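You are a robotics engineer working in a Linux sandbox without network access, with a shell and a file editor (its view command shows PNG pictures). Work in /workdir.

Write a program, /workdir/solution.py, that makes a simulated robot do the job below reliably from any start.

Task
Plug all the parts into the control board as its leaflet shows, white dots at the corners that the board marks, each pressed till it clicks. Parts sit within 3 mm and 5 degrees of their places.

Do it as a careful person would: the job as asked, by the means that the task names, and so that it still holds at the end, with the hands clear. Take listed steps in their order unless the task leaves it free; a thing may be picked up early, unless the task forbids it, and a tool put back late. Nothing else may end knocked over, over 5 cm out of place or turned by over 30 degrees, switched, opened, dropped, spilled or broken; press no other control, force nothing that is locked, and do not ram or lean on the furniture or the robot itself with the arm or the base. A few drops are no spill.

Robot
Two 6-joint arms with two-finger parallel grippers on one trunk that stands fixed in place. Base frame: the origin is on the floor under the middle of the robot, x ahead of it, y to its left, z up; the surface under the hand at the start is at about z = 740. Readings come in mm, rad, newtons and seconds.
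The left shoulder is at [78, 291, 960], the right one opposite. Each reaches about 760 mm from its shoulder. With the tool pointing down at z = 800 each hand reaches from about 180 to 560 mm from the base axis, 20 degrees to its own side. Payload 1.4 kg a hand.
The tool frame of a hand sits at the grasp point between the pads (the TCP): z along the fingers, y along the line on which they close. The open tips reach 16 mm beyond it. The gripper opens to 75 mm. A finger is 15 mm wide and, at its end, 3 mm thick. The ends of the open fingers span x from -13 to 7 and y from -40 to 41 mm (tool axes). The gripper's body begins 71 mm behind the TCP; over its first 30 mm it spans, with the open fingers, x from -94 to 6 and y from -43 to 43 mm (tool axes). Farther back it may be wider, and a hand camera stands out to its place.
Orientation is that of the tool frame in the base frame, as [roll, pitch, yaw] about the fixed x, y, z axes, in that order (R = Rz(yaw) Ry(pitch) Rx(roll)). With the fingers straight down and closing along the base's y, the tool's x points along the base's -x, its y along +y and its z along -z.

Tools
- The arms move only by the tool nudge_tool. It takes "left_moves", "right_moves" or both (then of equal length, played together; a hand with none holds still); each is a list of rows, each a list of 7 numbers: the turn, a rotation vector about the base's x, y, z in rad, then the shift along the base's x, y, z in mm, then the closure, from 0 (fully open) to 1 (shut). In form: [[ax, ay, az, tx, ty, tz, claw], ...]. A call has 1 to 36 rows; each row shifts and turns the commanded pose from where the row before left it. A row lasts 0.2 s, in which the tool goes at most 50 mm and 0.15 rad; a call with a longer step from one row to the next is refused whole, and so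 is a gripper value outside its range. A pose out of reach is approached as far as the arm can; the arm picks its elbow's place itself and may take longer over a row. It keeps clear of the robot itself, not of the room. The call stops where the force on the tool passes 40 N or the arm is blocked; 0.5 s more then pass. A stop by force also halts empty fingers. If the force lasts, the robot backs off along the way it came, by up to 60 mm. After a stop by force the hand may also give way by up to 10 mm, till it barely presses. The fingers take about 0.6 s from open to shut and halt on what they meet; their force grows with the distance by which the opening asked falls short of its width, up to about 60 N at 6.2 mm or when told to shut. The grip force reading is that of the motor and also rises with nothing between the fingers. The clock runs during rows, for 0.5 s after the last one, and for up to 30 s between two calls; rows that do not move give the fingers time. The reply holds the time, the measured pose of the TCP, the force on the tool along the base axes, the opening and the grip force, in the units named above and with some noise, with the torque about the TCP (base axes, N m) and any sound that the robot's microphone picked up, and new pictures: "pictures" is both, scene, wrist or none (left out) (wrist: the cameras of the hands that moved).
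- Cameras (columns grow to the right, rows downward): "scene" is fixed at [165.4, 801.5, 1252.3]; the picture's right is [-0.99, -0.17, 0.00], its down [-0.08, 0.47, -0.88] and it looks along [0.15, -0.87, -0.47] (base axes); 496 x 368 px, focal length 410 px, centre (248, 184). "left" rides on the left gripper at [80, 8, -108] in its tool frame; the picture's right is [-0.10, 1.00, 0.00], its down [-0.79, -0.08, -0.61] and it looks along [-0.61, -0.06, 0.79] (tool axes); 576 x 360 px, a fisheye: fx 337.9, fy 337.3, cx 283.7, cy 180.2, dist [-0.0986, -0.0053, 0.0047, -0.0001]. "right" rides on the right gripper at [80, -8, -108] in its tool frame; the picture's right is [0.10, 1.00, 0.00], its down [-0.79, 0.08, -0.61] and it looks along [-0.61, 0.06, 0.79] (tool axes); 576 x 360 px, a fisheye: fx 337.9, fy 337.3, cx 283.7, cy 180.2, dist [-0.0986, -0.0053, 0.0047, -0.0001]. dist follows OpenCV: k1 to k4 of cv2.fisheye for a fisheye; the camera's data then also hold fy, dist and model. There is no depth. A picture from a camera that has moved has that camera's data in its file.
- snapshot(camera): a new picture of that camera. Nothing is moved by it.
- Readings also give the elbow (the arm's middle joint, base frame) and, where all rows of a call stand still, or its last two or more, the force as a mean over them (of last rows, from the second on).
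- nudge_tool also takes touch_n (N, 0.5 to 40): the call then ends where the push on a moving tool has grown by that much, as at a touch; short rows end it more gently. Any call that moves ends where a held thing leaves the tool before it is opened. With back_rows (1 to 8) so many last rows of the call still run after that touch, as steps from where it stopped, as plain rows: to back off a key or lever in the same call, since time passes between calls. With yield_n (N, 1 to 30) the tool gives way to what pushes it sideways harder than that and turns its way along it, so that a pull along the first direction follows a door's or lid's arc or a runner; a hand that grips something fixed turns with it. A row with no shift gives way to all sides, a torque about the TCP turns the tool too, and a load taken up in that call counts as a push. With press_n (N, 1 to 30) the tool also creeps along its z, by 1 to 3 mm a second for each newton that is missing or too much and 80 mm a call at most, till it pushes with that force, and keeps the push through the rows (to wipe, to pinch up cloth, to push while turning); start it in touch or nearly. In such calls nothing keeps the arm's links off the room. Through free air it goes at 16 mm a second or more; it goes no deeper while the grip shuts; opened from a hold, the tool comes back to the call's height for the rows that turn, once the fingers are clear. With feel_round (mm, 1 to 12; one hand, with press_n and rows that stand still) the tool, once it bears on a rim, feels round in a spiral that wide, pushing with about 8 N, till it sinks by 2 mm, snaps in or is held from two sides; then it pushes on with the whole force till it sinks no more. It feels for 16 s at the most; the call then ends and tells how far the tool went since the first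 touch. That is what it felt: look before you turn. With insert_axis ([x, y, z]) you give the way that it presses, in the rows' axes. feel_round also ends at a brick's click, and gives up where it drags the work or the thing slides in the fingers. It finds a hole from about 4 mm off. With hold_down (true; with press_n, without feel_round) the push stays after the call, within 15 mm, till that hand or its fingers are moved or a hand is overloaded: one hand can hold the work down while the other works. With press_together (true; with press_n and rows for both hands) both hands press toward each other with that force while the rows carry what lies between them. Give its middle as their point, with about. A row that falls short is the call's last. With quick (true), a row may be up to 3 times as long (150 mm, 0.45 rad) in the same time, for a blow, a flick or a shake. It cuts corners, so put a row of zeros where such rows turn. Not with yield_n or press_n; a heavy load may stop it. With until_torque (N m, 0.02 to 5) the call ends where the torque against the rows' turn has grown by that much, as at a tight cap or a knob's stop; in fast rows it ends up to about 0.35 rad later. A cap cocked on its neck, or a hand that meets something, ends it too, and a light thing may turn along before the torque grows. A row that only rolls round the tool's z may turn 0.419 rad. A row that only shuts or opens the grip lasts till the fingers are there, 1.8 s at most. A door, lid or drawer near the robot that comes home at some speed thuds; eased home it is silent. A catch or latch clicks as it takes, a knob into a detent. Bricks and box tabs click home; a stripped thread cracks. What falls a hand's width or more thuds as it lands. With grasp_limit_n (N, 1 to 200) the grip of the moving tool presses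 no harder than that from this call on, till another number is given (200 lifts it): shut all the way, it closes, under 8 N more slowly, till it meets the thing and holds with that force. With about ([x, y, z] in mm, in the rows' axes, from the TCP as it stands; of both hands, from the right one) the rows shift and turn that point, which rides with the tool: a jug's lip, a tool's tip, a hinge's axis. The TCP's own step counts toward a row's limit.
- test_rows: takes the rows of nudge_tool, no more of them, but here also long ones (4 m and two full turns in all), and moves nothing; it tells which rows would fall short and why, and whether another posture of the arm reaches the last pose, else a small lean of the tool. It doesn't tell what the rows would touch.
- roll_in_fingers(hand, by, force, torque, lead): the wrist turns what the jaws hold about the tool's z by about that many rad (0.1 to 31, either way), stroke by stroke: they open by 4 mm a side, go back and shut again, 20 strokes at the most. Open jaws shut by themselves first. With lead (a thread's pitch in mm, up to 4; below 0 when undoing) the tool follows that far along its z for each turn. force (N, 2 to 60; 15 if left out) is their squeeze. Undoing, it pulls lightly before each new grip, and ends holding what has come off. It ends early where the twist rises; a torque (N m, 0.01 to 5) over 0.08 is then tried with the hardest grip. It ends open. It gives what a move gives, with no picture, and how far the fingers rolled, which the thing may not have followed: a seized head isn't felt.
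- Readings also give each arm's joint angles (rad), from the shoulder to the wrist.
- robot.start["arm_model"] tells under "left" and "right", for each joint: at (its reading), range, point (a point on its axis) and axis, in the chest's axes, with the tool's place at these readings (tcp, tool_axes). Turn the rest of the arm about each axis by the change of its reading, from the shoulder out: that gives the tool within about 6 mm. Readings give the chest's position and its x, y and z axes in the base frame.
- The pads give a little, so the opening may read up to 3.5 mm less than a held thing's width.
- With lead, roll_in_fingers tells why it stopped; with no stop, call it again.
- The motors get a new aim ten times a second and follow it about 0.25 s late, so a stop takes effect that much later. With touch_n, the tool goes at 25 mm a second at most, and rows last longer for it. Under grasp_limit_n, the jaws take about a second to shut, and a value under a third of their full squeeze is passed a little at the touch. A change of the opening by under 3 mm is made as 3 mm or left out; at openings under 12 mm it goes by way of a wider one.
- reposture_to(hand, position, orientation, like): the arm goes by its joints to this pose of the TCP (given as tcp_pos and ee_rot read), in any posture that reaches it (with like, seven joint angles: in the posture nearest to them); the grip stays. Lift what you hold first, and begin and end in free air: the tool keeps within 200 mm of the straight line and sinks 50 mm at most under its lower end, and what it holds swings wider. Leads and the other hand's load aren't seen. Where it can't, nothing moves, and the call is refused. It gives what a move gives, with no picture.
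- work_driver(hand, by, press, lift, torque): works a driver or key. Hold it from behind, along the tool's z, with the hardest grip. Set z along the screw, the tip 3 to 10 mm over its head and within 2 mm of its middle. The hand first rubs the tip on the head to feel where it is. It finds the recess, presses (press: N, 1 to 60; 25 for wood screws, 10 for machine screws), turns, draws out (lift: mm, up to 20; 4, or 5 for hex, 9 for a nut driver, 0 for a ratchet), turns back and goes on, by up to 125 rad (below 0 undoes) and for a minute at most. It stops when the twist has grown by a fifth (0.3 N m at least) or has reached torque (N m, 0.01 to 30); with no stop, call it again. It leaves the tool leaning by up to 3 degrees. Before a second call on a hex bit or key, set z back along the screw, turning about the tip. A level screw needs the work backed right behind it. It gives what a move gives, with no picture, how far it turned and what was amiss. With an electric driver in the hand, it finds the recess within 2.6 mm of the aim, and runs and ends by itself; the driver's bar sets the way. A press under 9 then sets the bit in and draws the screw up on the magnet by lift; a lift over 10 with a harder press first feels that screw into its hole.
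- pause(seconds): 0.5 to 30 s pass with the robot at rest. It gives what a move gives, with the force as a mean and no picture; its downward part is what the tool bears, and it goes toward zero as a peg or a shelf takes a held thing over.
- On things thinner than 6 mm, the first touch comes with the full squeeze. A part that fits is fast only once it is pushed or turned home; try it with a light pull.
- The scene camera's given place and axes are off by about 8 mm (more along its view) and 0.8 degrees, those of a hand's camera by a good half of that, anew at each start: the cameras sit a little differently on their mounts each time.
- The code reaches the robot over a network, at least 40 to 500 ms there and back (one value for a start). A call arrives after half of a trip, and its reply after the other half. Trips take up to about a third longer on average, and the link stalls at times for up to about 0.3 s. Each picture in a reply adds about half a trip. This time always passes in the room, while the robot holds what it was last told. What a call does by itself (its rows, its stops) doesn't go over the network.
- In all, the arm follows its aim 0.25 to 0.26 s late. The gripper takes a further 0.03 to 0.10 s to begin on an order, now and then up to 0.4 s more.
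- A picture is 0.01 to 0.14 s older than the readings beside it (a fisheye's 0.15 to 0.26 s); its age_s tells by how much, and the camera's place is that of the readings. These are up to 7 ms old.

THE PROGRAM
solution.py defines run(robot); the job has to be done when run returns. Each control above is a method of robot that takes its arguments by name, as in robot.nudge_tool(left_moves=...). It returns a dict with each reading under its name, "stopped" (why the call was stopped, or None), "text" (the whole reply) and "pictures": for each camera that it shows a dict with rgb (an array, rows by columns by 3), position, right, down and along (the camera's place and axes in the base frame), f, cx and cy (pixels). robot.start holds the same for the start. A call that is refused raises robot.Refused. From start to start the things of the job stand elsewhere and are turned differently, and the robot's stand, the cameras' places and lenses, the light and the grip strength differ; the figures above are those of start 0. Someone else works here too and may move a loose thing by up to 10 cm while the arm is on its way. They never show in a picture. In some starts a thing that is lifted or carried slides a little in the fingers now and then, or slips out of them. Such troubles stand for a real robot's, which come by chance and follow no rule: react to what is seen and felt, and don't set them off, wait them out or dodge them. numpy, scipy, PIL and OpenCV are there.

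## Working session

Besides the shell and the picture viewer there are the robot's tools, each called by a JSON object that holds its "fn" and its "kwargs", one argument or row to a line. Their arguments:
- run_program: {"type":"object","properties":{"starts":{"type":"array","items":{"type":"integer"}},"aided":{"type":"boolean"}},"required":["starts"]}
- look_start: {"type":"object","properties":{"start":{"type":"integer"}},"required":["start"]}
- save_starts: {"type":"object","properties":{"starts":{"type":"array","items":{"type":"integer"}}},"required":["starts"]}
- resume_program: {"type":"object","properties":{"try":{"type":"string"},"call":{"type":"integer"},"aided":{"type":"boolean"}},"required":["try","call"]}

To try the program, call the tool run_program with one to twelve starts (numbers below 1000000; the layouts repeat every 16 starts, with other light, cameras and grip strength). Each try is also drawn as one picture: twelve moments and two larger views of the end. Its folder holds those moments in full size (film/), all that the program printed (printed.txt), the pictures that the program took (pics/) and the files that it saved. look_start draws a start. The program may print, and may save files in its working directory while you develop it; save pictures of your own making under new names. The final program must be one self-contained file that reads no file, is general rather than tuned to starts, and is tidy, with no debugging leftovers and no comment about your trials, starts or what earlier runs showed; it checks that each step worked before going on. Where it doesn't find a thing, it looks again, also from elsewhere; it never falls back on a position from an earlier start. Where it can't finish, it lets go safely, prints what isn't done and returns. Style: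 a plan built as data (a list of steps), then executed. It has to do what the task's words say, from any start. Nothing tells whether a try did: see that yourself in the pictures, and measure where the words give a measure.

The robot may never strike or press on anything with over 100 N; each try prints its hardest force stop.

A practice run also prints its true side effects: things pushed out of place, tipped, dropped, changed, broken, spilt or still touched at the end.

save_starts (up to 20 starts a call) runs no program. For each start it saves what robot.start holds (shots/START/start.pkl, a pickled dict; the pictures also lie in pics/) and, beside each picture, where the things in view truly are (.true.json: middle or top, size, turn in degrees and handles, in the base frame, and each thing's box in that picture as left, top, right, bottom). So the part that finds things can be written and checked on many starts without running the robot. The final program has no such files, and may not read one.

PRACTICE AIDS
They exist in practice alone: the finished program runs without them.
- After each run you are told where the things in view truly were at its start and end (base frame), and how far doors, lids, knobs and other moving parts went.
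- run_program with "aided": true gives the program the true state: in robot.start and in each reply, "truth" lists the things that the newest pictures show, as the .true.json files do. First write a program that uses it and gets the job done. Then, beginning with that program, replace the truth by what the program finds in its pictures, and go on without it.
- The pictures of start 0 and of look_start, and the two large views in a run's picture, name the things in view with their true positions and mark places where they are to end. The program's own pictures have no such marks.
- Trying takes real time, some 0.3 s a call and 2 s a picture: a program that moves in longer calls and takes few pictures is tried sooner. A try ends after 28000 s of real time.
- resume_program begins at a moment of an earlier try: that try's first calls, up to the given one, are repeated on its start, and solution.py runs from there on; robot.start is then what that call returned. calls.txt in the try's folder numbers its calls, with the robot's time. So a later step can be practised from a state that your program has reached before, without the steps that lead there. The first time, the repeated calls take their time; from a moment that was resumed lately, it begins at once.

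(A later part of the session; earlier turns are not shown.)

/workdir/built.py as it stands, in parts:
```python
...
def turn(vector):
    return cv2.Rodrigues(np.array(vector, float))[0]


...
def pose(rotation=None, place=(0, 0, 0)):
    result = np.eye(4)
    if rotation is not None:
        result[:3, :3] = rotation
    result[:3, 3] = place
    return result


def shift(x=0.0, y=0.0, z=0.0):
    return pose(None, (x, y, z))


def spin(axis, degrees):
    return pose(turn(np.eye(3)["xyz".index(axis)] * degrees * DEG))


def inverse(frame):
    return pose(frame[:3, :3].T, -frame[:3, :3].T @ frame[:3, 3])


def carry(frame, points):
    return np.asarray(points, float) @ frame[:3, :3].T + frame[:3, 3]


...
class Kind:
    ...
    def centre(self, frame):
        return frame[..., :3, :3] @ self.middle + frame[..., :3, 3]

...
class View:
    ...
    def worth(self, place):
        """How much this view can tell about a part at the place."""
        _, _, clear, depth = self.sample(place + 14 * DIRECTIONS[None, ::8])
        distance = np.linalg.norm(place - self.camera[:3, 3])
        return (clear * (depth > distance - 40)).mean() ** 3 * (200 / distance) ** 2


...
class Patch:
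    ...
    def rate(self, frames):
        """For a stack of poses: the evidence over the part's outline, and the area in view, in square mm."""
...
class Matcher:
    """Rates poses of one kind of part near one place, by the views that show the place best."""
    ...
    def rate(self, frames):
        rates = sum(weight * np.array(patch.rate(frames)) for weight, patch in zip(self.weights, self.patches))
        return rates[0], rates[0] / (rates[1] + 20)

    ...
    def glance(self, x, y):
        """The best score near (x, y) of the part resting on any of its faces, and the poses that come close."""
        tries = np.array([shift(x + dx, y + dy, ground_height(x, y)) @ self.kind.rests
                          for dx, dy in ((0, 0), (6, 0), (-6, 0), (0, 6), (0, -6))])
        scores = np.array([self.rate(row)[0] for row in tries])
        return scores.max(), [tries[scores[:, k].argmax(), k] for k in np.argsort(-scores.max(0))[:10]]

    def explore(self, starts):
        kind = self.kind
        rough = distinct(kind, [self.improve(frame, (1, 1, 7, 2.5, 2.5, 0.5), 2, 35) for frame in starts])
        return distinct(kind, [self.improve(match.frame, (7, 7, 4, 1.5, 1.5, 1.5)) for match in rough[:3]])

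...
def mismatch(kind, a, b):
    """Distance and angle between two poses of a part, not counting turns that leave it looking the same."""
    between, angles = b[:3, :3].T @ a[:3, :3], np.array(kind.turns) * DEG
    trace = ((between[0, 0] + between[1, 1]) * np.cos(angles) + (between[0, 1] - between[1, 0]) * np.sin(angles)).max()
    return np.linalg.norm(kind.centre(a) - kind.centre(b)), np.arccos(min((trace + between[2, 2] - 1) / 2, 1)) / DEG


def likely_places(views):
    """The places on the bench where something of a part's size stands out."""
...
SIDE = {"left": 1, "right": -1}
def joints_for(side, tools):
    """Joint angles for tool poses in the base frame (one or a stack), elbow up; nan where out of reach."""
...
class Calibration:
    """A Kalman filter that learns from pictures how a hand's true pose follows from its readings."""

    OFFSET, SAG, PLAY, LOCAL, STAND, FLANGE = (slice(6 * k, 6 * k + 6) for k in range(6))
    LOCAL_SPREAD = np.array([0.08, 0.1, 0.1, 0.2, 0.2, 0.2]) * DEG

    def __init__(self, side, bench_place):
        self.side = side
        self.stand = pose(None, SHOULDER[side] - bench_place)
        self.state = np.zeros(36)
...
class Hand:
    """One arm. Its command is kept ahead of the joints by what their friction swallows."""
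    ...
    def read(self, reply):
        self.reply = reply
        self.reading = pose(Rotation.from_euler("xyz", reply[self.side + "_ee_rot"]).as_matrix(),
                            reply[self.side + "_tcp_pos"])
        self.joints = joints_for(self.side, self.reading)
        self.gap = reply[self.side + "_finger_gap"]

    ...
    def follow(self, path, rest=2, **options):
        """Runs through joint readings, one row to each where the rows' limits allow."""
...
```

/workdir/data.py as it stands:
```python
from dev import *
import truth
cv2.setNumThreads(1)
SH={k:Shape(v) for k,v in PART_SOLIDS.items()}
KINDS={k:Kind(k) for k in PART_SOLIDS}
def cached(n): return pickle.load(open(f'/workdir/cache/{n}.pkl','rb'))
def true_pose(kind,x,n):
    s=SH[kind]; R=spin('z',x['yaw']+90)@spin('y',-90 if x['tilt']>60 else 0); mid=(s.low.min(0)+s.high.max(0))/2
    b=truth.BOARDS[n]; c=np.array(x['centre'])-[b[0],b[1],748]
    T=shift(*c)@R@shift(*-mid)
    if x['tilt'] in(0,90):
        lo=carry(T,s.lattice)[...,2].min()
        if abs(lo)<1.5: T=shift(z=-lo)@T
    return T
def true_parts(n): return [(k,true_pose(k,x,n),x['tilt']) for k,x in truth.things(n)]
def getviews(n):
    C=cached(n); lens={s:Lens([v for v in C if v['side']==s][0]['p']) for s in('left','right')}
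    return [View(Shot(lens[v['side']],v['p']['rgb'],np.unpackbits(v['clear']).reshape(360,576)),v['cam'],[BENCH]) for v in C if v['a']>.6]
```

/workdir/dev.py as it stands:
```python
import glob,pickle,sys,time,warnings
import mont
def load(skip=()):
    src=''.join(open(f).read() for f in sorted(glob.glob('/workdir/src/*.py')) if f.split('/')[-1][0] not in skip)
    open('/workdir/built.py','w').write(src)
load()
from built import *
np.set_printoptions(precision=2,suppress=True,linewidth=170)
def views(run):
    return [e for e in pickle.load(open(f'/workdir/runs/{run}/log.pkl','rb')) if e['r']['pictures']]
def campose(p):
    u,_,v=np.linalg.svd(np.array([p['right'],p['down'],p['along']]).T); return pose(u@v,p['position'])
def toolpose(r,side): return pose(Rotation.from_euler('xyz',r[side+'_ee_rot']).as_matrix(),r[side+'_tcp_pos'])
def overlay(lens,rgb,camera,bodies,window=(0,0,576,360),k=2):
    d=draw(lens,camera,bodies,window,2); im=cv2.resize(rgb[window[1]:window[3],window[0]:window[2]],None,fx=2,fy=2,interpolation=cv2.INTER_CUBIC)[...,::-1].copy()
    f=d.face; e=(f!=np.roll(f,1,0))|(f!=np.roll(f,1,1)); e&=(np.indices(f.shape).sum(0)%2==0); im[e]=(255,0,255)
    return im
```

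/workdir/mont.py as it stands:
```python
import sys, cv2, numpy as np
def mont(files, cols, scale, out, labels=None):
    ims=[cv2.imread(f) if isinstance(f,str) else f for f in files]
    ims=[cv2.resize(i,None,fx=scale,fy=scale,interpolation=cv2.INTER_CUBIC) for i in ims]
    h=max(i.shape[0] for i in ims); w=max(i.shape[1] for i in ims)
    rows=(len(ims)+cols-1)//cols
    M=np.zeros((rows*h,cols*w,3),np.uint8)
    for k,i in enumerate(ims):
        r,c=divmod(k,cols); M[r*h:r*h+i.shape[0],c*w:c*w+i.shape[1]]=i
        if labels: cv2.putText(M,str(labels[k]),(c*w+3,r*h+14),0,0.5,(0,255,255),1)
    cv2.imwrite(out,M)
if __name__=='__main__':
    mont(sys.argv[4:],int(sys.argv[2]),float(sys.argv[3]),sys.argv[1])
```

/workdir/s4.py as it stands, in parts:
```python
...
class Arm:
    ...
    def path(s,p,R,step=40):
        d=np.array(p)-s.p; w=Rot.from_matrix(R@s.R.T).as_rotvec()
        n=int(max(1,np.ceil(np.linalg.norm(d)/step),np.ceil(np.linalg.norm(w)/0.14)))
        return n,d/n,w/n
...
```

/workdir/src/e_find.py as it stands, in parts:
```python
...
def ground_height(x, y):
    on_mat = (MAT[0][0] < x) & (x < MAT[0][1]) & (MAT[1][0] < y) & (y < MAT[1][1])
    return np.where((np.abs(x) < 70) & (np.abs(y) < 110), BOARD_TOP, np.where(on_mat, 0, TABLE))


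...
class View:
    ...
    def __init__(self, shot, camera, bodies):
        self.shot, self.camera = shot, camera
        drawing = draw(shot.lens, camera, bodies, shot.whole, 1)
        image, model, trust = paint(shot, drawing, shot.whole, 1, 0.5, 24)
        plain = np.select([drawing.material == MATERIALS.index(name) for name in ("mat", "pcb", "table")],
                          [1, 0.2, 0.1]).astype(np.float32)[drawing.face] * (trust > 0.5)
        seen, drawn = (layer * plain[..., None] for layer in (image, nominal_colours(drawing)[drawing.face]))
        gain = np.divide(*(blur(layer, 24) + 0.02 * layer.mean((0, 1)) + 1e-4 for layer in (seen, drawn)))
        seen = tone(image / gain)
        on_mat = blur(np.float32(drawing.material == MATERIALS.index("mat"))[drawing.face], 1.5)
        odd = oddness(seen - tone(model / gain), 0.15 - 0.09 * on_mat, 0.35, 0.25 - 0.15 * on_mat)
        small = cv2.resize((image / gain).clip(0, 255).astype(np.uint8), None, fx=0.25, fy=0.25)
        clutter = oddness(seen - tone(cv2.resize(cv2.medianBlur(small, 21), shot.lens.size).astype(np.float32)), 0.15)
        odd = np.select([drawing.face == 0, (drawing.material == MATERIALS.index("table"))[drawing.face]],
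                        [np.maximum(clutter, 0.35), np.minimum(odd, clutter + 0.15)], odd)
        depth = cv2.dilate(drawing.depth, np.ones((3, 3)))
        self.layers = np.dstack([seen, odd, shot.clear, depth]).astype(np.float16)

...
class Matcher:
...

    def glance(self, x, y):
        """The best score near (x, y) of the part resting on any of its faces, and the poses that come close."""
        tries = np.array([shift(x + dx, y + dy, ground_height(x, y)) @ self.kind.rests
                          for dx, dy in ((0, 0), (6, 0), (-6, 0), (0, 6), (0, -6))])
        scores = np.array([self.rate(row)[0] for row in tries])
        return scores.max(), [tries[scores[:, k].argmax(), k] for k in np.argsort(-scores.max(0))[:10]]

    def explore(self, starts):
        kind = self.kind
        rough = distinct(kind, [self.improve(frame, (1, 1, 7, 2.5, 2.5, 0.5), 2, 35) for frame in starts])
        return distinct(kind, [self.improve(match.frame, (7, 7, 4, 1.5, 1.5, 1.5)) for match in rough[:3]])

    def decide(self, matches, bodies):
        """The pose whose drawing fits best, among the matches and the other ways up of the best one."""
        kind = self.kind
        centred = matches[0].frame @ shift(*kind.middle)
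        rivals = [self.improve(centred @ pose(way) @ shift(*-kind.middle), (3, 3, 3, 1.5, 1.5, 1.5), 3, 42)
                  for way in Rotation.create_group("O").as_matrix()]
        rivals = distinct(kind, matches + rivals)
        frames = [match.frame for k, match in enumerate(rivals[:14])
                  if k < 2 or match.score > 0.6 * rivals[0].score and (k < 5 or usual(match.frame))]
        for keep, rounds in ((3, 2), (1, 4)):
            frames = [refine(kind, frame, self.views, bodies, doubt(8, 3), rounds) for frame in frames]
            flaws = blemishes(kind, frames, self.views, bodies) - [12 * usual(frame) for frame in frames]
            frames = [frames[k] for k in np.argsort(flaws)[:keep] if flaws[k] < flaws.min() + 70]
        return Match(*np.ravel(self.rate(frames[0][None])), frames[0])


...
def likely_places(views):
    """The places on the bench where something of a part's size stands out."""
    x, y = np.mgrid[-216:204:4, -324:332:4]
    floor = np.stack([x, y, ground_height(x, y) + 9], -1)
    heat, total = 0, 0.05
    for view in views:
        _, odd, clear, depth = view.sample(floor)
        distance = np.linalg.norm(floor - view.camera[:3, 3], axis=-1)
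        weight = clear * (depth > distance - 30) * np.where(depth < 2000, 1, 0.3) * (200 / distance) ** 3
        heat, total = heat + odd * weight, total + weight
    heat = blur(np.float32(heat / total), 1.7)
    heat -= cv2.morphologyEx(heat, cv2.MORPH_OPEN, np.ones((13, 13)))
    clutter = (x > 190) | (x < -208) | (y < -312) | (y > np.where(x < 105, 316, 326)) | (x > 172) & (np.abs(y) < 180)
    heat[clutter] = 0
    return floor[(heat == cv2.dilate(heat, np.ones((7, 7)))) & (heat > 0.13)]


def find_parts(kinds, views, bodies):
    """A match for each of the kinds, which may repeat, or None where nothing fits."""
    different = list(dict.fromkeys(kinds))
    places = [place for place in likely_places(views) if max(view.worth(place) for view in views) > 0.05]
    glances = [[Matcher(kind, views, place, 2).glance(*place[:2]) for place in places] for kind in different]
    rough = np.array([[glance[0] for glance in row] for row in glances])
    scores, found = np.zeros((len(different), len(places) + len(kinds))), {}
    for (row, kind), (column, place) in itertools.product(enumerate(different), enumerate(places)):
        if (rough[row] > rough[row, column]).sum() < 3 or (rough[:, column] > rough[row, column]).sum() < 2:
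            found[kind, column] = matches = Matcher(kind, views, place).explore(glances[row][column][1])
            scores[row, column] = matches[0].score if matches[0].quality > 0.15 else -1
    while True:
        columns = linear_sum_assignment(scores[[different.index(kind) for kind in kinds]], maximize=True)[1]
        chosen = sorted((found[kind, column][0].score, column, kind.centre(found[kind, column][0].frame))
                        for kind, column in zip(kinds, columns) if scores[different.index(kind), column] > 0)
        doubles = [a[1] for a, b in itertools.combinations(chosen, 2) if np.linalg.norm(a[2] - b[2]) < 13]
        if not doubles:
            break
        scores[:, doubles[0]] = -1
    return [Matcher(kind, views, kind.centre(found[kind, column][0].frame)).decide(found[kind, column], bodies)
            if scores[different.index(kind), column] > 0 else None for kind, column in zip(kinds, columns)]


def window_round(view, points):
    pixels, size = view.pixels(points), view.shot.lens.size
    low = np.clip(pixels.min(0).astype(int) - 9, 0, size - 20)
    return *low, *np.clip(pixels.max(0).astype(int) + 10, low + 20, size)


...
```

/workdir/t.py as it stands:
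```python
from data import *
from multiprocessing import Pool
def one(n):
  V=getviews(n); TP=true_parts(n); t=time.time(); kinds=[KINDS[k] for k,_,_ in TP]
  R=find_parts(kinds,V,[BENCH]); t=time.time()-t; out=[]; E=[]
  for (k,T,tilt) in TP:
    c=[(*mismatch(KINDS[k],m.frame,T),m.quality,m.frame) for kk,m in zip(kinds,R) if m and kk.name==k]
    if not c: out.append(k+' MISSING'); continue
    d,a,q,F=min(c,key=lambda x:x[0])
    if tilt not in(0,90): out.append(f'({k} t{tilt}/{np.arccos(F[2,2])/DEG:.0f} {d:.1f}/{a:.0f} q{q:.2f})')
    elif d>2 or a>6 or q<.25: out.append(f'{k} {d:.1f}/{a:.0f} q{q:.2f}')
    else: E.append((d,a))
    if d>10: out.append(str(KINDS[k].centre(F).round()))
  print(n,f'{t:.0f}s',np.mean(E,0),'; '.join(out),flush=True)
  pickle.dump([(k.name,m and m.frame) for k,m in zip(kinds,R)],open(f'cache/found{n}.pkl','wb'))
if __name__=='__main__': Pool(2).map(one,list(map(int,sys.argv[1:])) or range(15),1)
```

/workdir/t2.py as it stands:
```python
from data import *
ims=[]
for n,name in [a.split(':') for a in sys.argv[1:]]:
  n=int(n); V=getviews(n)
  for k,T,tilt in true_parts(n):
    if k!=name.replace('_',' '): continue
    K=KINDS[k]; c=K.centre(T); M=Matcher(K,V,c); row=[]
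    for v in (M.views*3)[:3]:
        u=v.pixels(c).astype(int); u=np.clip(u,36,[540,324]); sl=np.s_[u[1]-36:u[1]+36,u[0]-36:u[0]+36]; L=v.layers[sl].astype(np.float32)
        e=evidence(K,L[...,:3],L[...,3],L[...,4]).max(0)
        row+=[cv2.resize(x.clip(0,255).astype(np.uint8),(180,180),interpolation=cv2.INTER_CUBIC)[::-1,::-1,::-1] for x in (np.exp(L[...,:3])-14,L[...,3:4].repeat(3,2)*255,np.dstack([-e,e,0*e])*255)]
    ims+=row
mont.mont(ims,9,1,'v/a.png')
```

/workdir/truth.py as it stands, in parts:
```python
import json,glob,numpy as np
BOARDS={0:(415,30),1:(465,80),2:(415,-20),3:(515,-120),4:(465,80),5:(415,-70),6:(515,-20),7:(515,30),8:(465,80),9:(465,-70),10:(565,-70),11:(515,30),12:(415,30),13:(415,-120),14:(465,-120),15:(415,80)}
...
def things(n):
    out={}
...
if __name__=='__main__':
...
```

```bash
cd /workdir; cat > t3.py <<'E'
from data import *
for n,name in [a.split(':') for a in sys.argv[1:]]:
  n=int(n); V=getviews(n); places=likely_places(V)
  for k,T,tilt in true_parts(n):
    if k!=name.replace('_',' '): continue
    K=KINDS[k]; c=K.centre(T); d=np.linalg.norm(places[:,:2]-c[:2],axis=1); i=d.argmin()
    M=Matcher(K,V,places[i]); g,st=Matcher(K,V,places[i],2).glance(*places[i,:2]); R=M.explore(st)
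    print(n,k,c.round(),len(places),'d',np.sort(d)[:2],'g %.0f'%g,'true',np.ravel(M.rate(T[None])),[f"{m.score:.0f} q{m.quality:.2f} %.1f/%.0f"%mismatch(K,m.frame,T) for m in R],np.sort([v.worth(c) for v in V])[-3:])
E
python3 t3.py 7:processor 8:processor 14:processor 1:driver 3:driver 9:driver 6:regulator; python3 t2.py 8:processor 1:driver 3:driver 9:driver 11:orange_terminal
```

```text
7 processor [-135.  256.    9.] 25 d [12.04 79.1 ] g 9 true [351.57   0.33] ['359 q0.34 0.7/2', '239 q0.23 1.1/180', '121 q0.12 3.2/180'] [0.18 0.42 0.5 ]
8 processor [112. 159.   9.] 26 d [13.   97.74] g 82 true [416.47   0.42] ['426 q0.42 1.6/4', '278 q0.28 1.0/178', '143 q0.15 1.9/55'] [0.39 0.42 0.52]
14 processor [110.  19.   9.] 24 d [11.18 71.31] g 225 true [388.99   0.35] ['434 q0.39 3.3/7', '278 q0.25 2.4/179', '173 q0.16 2.8/180'] [0.32 0.46 0.52]
1 driver [-121.  -17.    8.] 25 d [ 3.16 52.63] g 195 true [242.93   0.43] ['259 q0.42 1.0/3', '211 q0.39 1.2/85', '204 q0.34 2.7/174'] [0.37 0.46 0.53]
1 driver [ 48. 285.   8.] 25 d [ 3.   65.55] g 159 true [211.56   0.37] ['231 q0.41 0.6/10', '187 q0.38 2.2/88', '175 q0.37 2.1/81'] [0.43 0.54 0.64]
3 driver [-192.  231.    3.] 23 d [  3.   161.97] g 99 true [83.03  0.15] ['153 q0.28 1.1/29', '123 q0.26 1.3/96', '120 q0.26 4.2/82'] [0.21 0.39 0.41]
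3 driver [  78. -143.    8.] 23 d [ 2.24 39.56] g 203 true [241.92   0.44] ['260 q0.48 1.7/10', '235 q0.42 2.0/159', '224 q0.43 2.0/84'] [0.41 0.42 0.61]
9 driver [-192.  245.    0.] 27 d [ 3.   59.41] g -15 true [-3.31 -0.01] ['27 q0.06 3.6/115', '22 q0.04 0.6/20', '20 q0.05 3.0/95'] [0.18 0.38 0.4 ]
9 driver [  3. 170.   8.] 27 d [  2.24 102.24] g 222 true [251.78   0.48] ['270 q0.48 0.4/5', '247 q0.43 1.9/89', '234 q0.38 3.8/179'] [0.32 0.41 0.55]
6 regulator [-191.  276.    5.] 26 d [ 5.   68.01] g 24 true [-7.95 -0.02] ['39 q0.09 2.6/62', '35 q0.09 6.6/170', '35 q0.09 7.5/179'] [0.16 0.43 0.45]
```

View /workdir/v/a.png

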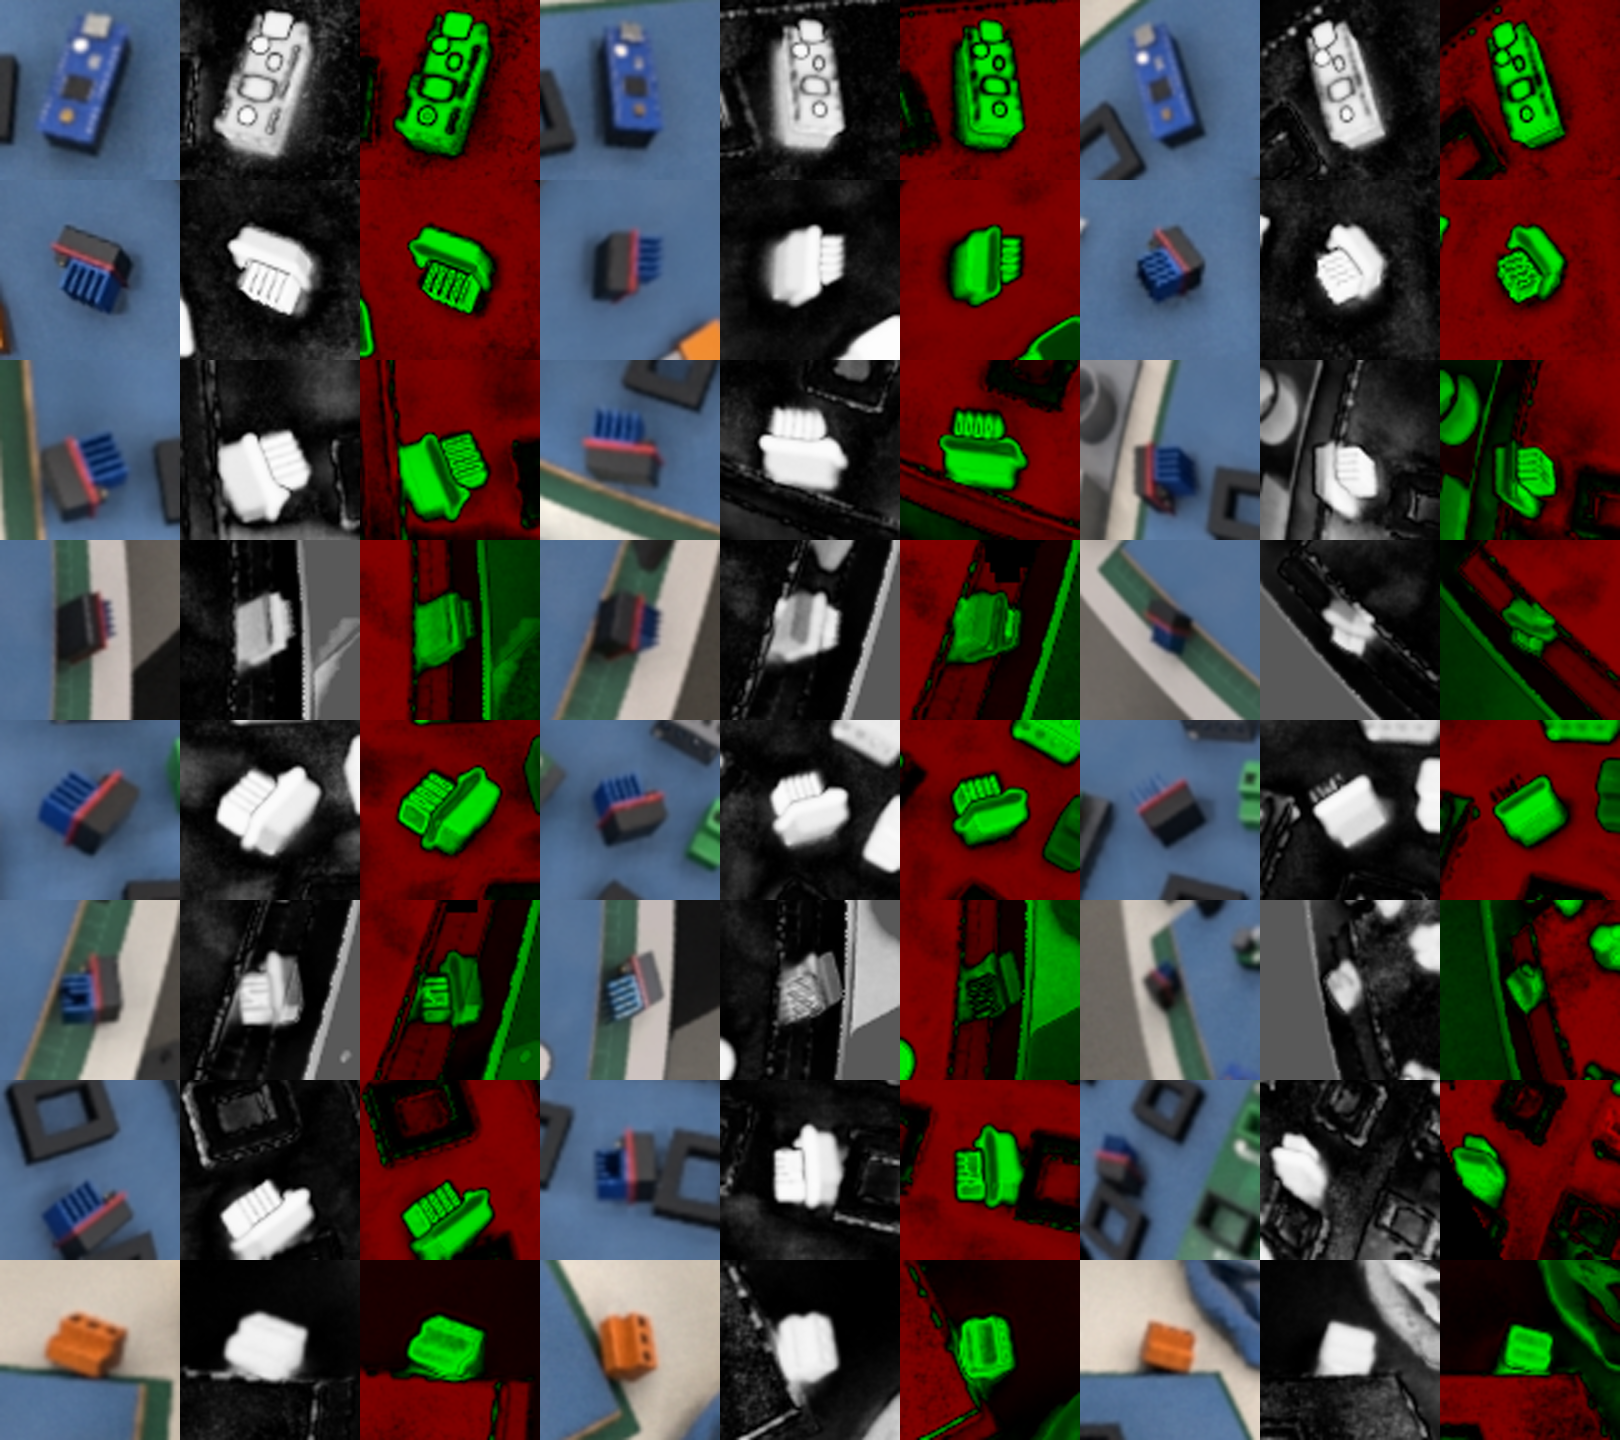

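```bash
cd /workdir; python3 - <<'E'
s=open('src/e_find.py').read()
a=s.index("    def glance"); b=s.index("    def explore")
s=s[:a]+'''    def glance(self, x, y):
        """The best score near (x, y) of the part resting on any of its faces, and the poses that come close."""
        grounds = [shift(x, y, ground_height(x, y))]
        ring = np.array([(1, 0), (-1, 0), (0, 1), (0, -1)])
        heights = ground_height(*((x, y) + 17 * ring).T)
        if np.ptp(heights) > 0:
            fall = heights @ ring / np.linalg.norm(heights @ ring)
            grounds.append(shift(x, y, heights.min() + 4) @ pose(turn(np.r_[fall[1], -fall[0], 0] * 22 * DEG))
                           @ shift(*4 * fall))
        frames = np.concatenate([ground @ self.kind.rests for ground in grounds])
        tries = np.array([shift(*step) @ frames for step in ((0, 0), (5, 0), (-5, 0), (0, 5), (0, -5))])
        scores = np.array([self.rate(row)[0] for row in tries])
        return scores.max(), [tries[scores[:, k].argmax(), k] for k in np.argsort(-scores.max(0))[:10]]

'''+s[b:]
s=s.replace('''    return floor[(heat == cv2.dilate(heat, np.ones((7, 7)))) & (heat > 0.13)]''','''    peaks = (heat == cv2.dilate(heat, np.ones((7, 7)))) & (heat > 0.13)
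    places = floor[peaks].astype(float)
    for place, peak in list(zip(places, heat[peaks])) * 3:
        weight = (heat - peak / 2).clip(0, peak / 4) * (np.hypot(x - place[0], y - place[1]) < 19)
        place[:] = np.tensordot(weight, floor) / weight.sum()
    return places''')
a=s.index("    rough = np.array([[glance[0]"); b=s.index("def window_round")
s=s[:a]+'''    scores = np.array([[glance[0] * 1.15 + 70 for glance in row] + [0] * len(kinds) for row in glances])
    rows, found = [different.index(kind) for kind in kinds], {}
    while True:
        pairs = list(zip(rows, linear_sum_assignment(scores[rows], maximize=True)[1]))
        chosen = [pair for pair in pairs if scores[pair] > 0]
        fresh = [pair for pair in chosen if pair not in found]
        for row, column in fresh:
            found[row, column] = Matcher(different[row], views, places[column]).explore(glances[row][column][1])
            scores[row, column] = found[row, column][0].score - 20
        centres = {pair: different[pair[0]].centre(found[pair][0].frame) for pair in chosen}
        doubles = [a for a, b in itertools.combinations(sorted(chosen, key=scores.item), 2)
                   if np.linalg.norm(centres[a] - centres[b]) < 13]
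        if doubles and not fresh:
            scores[doubles[0]] = -1
        elif not fresh:
            return [Matcher(kind, views, centres[pair]).decide(found[pair], bodies) if pair in chosen else None
                    for kind, pair in zip(kinds, pairs)]


'''+s[b:]
s=s.replace("(3, 3, 3, 1.5, 1.5, 1.5), 3, 42)","(6, 6, 4, 1.5, 1.5, 1.5), 3, 42)")
s=s.replace('''                          [1, 0.2, 0.1])''','''                          [1, 0.2, 0.02])''')
open('src/e_find.py','w').write(s)
E
export OMP_NUM_THREADS=1 OPENBLAS_NUM_THREADS=1; time python3 t.py
```

```text
0 22s [0.75 1.39] (driver t97/93 1.6/119 q0.18); green terminal 0.4/6 q0.56; (knob t29/28 0.5/29 q0.28)
1 25s [0.63 1.69] receiver 1.3/112 q0.44
2 18s [0.73 1.73] knob 0.6/7 q0.52; (processor t86/84 0.7/179 q0.48); relay 1.5/28 q0.40
3 20s [0.84 1.71] (driver t115/116 1.2/26 q0.28); knob 0.9/7 q0.59
4 24s [0.72 1.44] driver 0.8/2 q0.20; (relay t112/107 0.5/17 q0.38)
5 18s [0.71 1.93] knob 4.2/4 q0.53
7 24s [0.84 1.73] regulator 2.1/11 q0.20
6 28s [0.85 1.98] (driver t96/96 0.7/31 q0.31); (orange fuse t88/90 1.0/14 q0.42); (orange terminal t111/112 1.4/22 q0.45); (regulator t35/34 1.2/34 q0.16)
8 20s [0.81 1.92] 
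9 22s [0.69 1.77] (driver t100/172 8.8/124 q0.06); red fuse 0.6/21 q0.40
10 24s [0.59 1.59] green fuse 0.7/20 q0.35; (processor t21/22 0.8/22 q0.35)
11 26s [0.74 1.9 ] driver 4.6/123 q0.28; (knob t28/26 1.6/27 q0.29); (orange terminal t112/113 0.5/23 q0.50); (regulator t82/82 1.5/115 q0.19)
12 18s [0.74 1.54] relay 0.3/26 q0.43
13 21s [0.82 2.08] (orange fuse t103/104 0.4/14 q0.38)
14 26s [0.76 2.01] green terminal 1.3/6 q0.31; processor 3.2/2 q0.38; (regulator t82/81 1.5/10 q0.21)
real	3m12.018s
user	5m58.465s
sys	0m4.274s
```

```bash
cd /workdir; cp solution.py survey_solution.py
cat > solution.py <<'E'
import sys; sys.path.insert(0,'/workdir')
from built import *
def att(yaw,pitch): return spin('z',yaw)@spin('y',180-pitch)
def run(robot):
    H=[Hand(robot,s) for s in('left','right')]; h=H[0]
    park=lambda h:joints_for(h.side,shift(300,400*SIDE[h.side],1030)@att(25*SIDE[h.side],70))
    for k in H[::-1]: k.follow(np.linspace(k.joints,park(k),4)[1:])
    first=True
    for y,z,yaw,p in[(0,765,-50,0),(0,765,0,0),(0,790,0,55),(80,790,0,55),(-80,790,0,55),(150,765,0,0),(300,765,0,0),(300,765,0,-30),(0,765,-90,50),(0,765,-90,-40),(200,765,90,30),(200,765,-90,30)]:
        T=shift(420,y,z+120)@att(yaw,p); q=joints_for('left',T)
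        if np.isnan(q).any(): T=shift(330,y,z+120)@att(yaw,p); q=joints_for('left',T)
        if np.isnan(q).any(): print('nan',y,yaw,p); continue
        h.follow(np.linspace(h.joints,q,4)[1:]); x0=h.reading[0,3]
        rows=[[0,0,0,0,0,-120,0]]+[[0,0,0,-8,0,0,0]]*32
        r=robot.test_rows(left_moves=rows)
        if first: print({k:v for k,v in r.items() if k!='pictures'}); first=False
        print(y,z,yaw,p,'x0',round(x0),r['text'][:230].replace('\n',' '))
E
python3 dev.py
```

```text
(no output)
```

{"fn": "run_program", "kwargs": {
  "starts": [0]
}}

```text
start 0: the program ran to its end; ended at 44 s after 24 calls; force stops 0; side effects: none; picture: runs/009_start0/film.png
truly, at the start (base frame, mm): processor module middle [542.0, -42.0, 758.0], turned -153.0 degrees; regulator module middle [432.0, 302.0, 757.0], turned 69.0 degrees; receiver module middle [552.0, 13.0, 758.0], turned 73.0 degrees; motor driver middle [213.0, 316.0, 751.0], turned -63.0 degrees; motor driver middle [529.0, 158.0, 756.0], turned 105.0 degrees; plug-in relay middle [539.0, 91.0, 756.0], turned -37.0 degrees; plug-in relay middle [562.0, 185.0, 756.0], turned 86.0 degrees; green blade fuse middle [401.0, -216.0, 752.0], turned 18.0 degrees; orange blade fuse middle [520.0, -98.0, 752.0], turned -84.0 degrees; red blade fuse middle [484.0, -124.0, 752.0], turned 82.0 degrees; two-way terminal block middle [354.0, -209.0, 755.0], turned 10.0 degrees; two-way terminal block middle [510.0, -253.0, 755.0], turned 164.0 degrees; three-way terminal block middle [288.0, -9.0, 755.0], turned -9.0 degrees; four-way terminal block middle [553.0, -90.0, 755.0], turned -54.0 degrees; speed knob middle [225.0, 193.0, 752.0], turned -56.0 degrees; folded club t-shirt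 middle [380.0, -418.0, 771.0], turned -89.0 degrees
truly, at the end (base frame, mm): processor module middle [542.0, -42.0, 758.0], turned -153.0 degrees; regulator module middle [432.0, 302.0, 757.0], turned 69.0 degrees; receiver module middle [552.0, 13.0, 758.0], turned 73.0 degrees; motor driver middle [213.0, 316.0, 751.0], turned -63.0 degrees; motor driver middle [529.0, 158.0, 756.0], turned 105.0 degrees; plug-in relay middle [539.0, 91.0, 756.0], turned -37.0 degrees; plug-in relay middle [562.0, 185.0, 756.0], turned 86.0 degrees; green blade fuse middle [401.0, -216.0, 752.0], turned 18.0 degrees; orange blade fuse middle [520.0, -98.0, 752.0], turned -84.0 degrees; red blade fuse middle [484.0, -124.0, 752.0], turned 82.0 degrees; two-way terminal block middle [354.0, -209.0, 755.0], turned 10.0 degrees; two-way terminal block middle [510.0, -253.0, 755.0], turned 164.0 degrees; three-way terminal block middle [288.0, -9.0, 755.0], turned -9.0 degrees; four-way terminal block middle [553.0, -90.0, 755.0], turned -54.0 degrees; speed knob middle [225.0, 193.0, 752.0], turned -56.0 degrees; control board middle [415.0, 30.0, 768.0], turned -90.0 degrees
 last pose from here)"}
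0 765 -50 0 x0 328 left hand would fall short: row 16, 17, 18, 19, 20, 21, 22, 23, 24, 25, 26, 27, 28, 29, 30, 31, 32, 33 (row 16: the arm would meet the robot's body; short by 8.0 mm and 0.0 rad; no clear posture reaches the last pose from here)
0 765 0 0 x0 427 left hand would fall short: row 33 (row 33: the arm would meet the robot's body; short by 5.0 mm and 0.0 rad; no clear posture reaches the last pose from here; it does with the tool turned by [-0.192, 0.175, 0.0] rad about the bas
0 790 0 55 x0 409 left hand would fall short: row 13, 14, 15, 16, 17, 18, 19, 20, 21, 22, 23, 24, 25, 26, 27, 28, 29, 30, 31, 32, 33 (row 13: the arm would meet the robot's body; short by 5.0 mm and 0.0 rad; no clear posture reaches the last pose f
80 790 0 55 x0 422 left hand would fall short: row 14, 15, 16, 17, 18, 19, 20, 21, 22, 23, 24, 25, 26, 27, 28, 29, 30, 31, 32, 33 (row 14: the arm would meet the robot's body; short by 7.0 mm and 0.0 rad; no clear posture reaches the last pose from 
-80 790 0 55 x0 418 left hand would fall short: row 14, 15, 16, 17, 18, 19, 20, 21, 22, 23, 24, 25, 26, 27, 28, 29, 30, 31, 32, 33 (row 14: the arm would meet the robot's body; short by 8.0 mm and 0.0 rad; no clear posture reaches the last pose from 
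150 765 0 0 x0 420 left hand would fall short: row 33 (row 33: the arm would meet the robot's body; short by 5.0 mm and 0.0 rad; no clear posture reaches the last pose from here; it does with the tool turned by [-0.192, 0.192, 0.0] rad about the bas
300 765 0 0 x0 420 left hand would fall short: row 29, 30, 31, 32, 33 (row 29: the arm would meet the robot's body; short by 11.0 mm and 0.0 rad; no clear posture reaches the last pose from here; it does with the tool turned by [-0.367, 0.367, 0.0] 
300 765 0 -30 x0 431 every row is in reach
0 765 -90 50 x0 418 left hand would fall short: row 25, 26, 27, 28, 29, 30, 31, 32, 33 (row 25: the arm would meet the robot's body; short by 4.0 mm and 0.0 rad; no clear posture reaches the last pose from here)
nan 0 -90 -40
200 765 90 30 x0 417 left hand would fall short: row 8, 9, 10, 11, 12, 13, 14, 15, 16, 17, 18, 19, 20, 21, 22, 23, 24, 25, 26, 27, 28, 29, 30, 31, 32, 33 (row 8: joint 6 at its end (1 is at the shoulder); short by 9.0 mm and 0.017 rad; no clear postur
200 765 -90 30 x0 422 left hand would fall short: row 26, 27, 28, 29, 30, 31, 32, 33 (row 26: the arm would meet the robot's body; short by 5.0 mm and 0.0 rad; no clear posture reaches the last pose from here)
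```

```bash
cd /workdir; ls runs/009_start0/film | head -20; python3 - <<'E'
from dev import *
import json
s=pickle.load(open('shots/0/start.pkl','rb')); p=s['pictures']['scene']
im=(255*(p['rgb'][...,::-1]/255)**.6).astype(np.uint8); im=cv2.resize(im,None,fx=3,fy=3,interpolation=cv2.INTER_CUBIC)
C=campose(p)
def pr(P):
    q=carry(inverse(C),P); return ((q[:,:2]/q[:,2:]*p['f']+[p['cx'],p['cy']])*3).astype(int)
for x in(100,150,200):
    for u in pr(np.linspace([x,-450,885],[x,450,885],19)): cv2.circle(im,tuple(map(int,u)),2,(255,0,255),-1)
cv2.imwrite('v/a.png',im[:,500:])
E
```

```text
00_0s.png
01_7s.png
02_7s.png
03_14s.png
04_21s.png
05_26s.png
06_26s.png
07_32s.png
08_38s.png
09_44s.png
10_44s.png
11_44s.png
```

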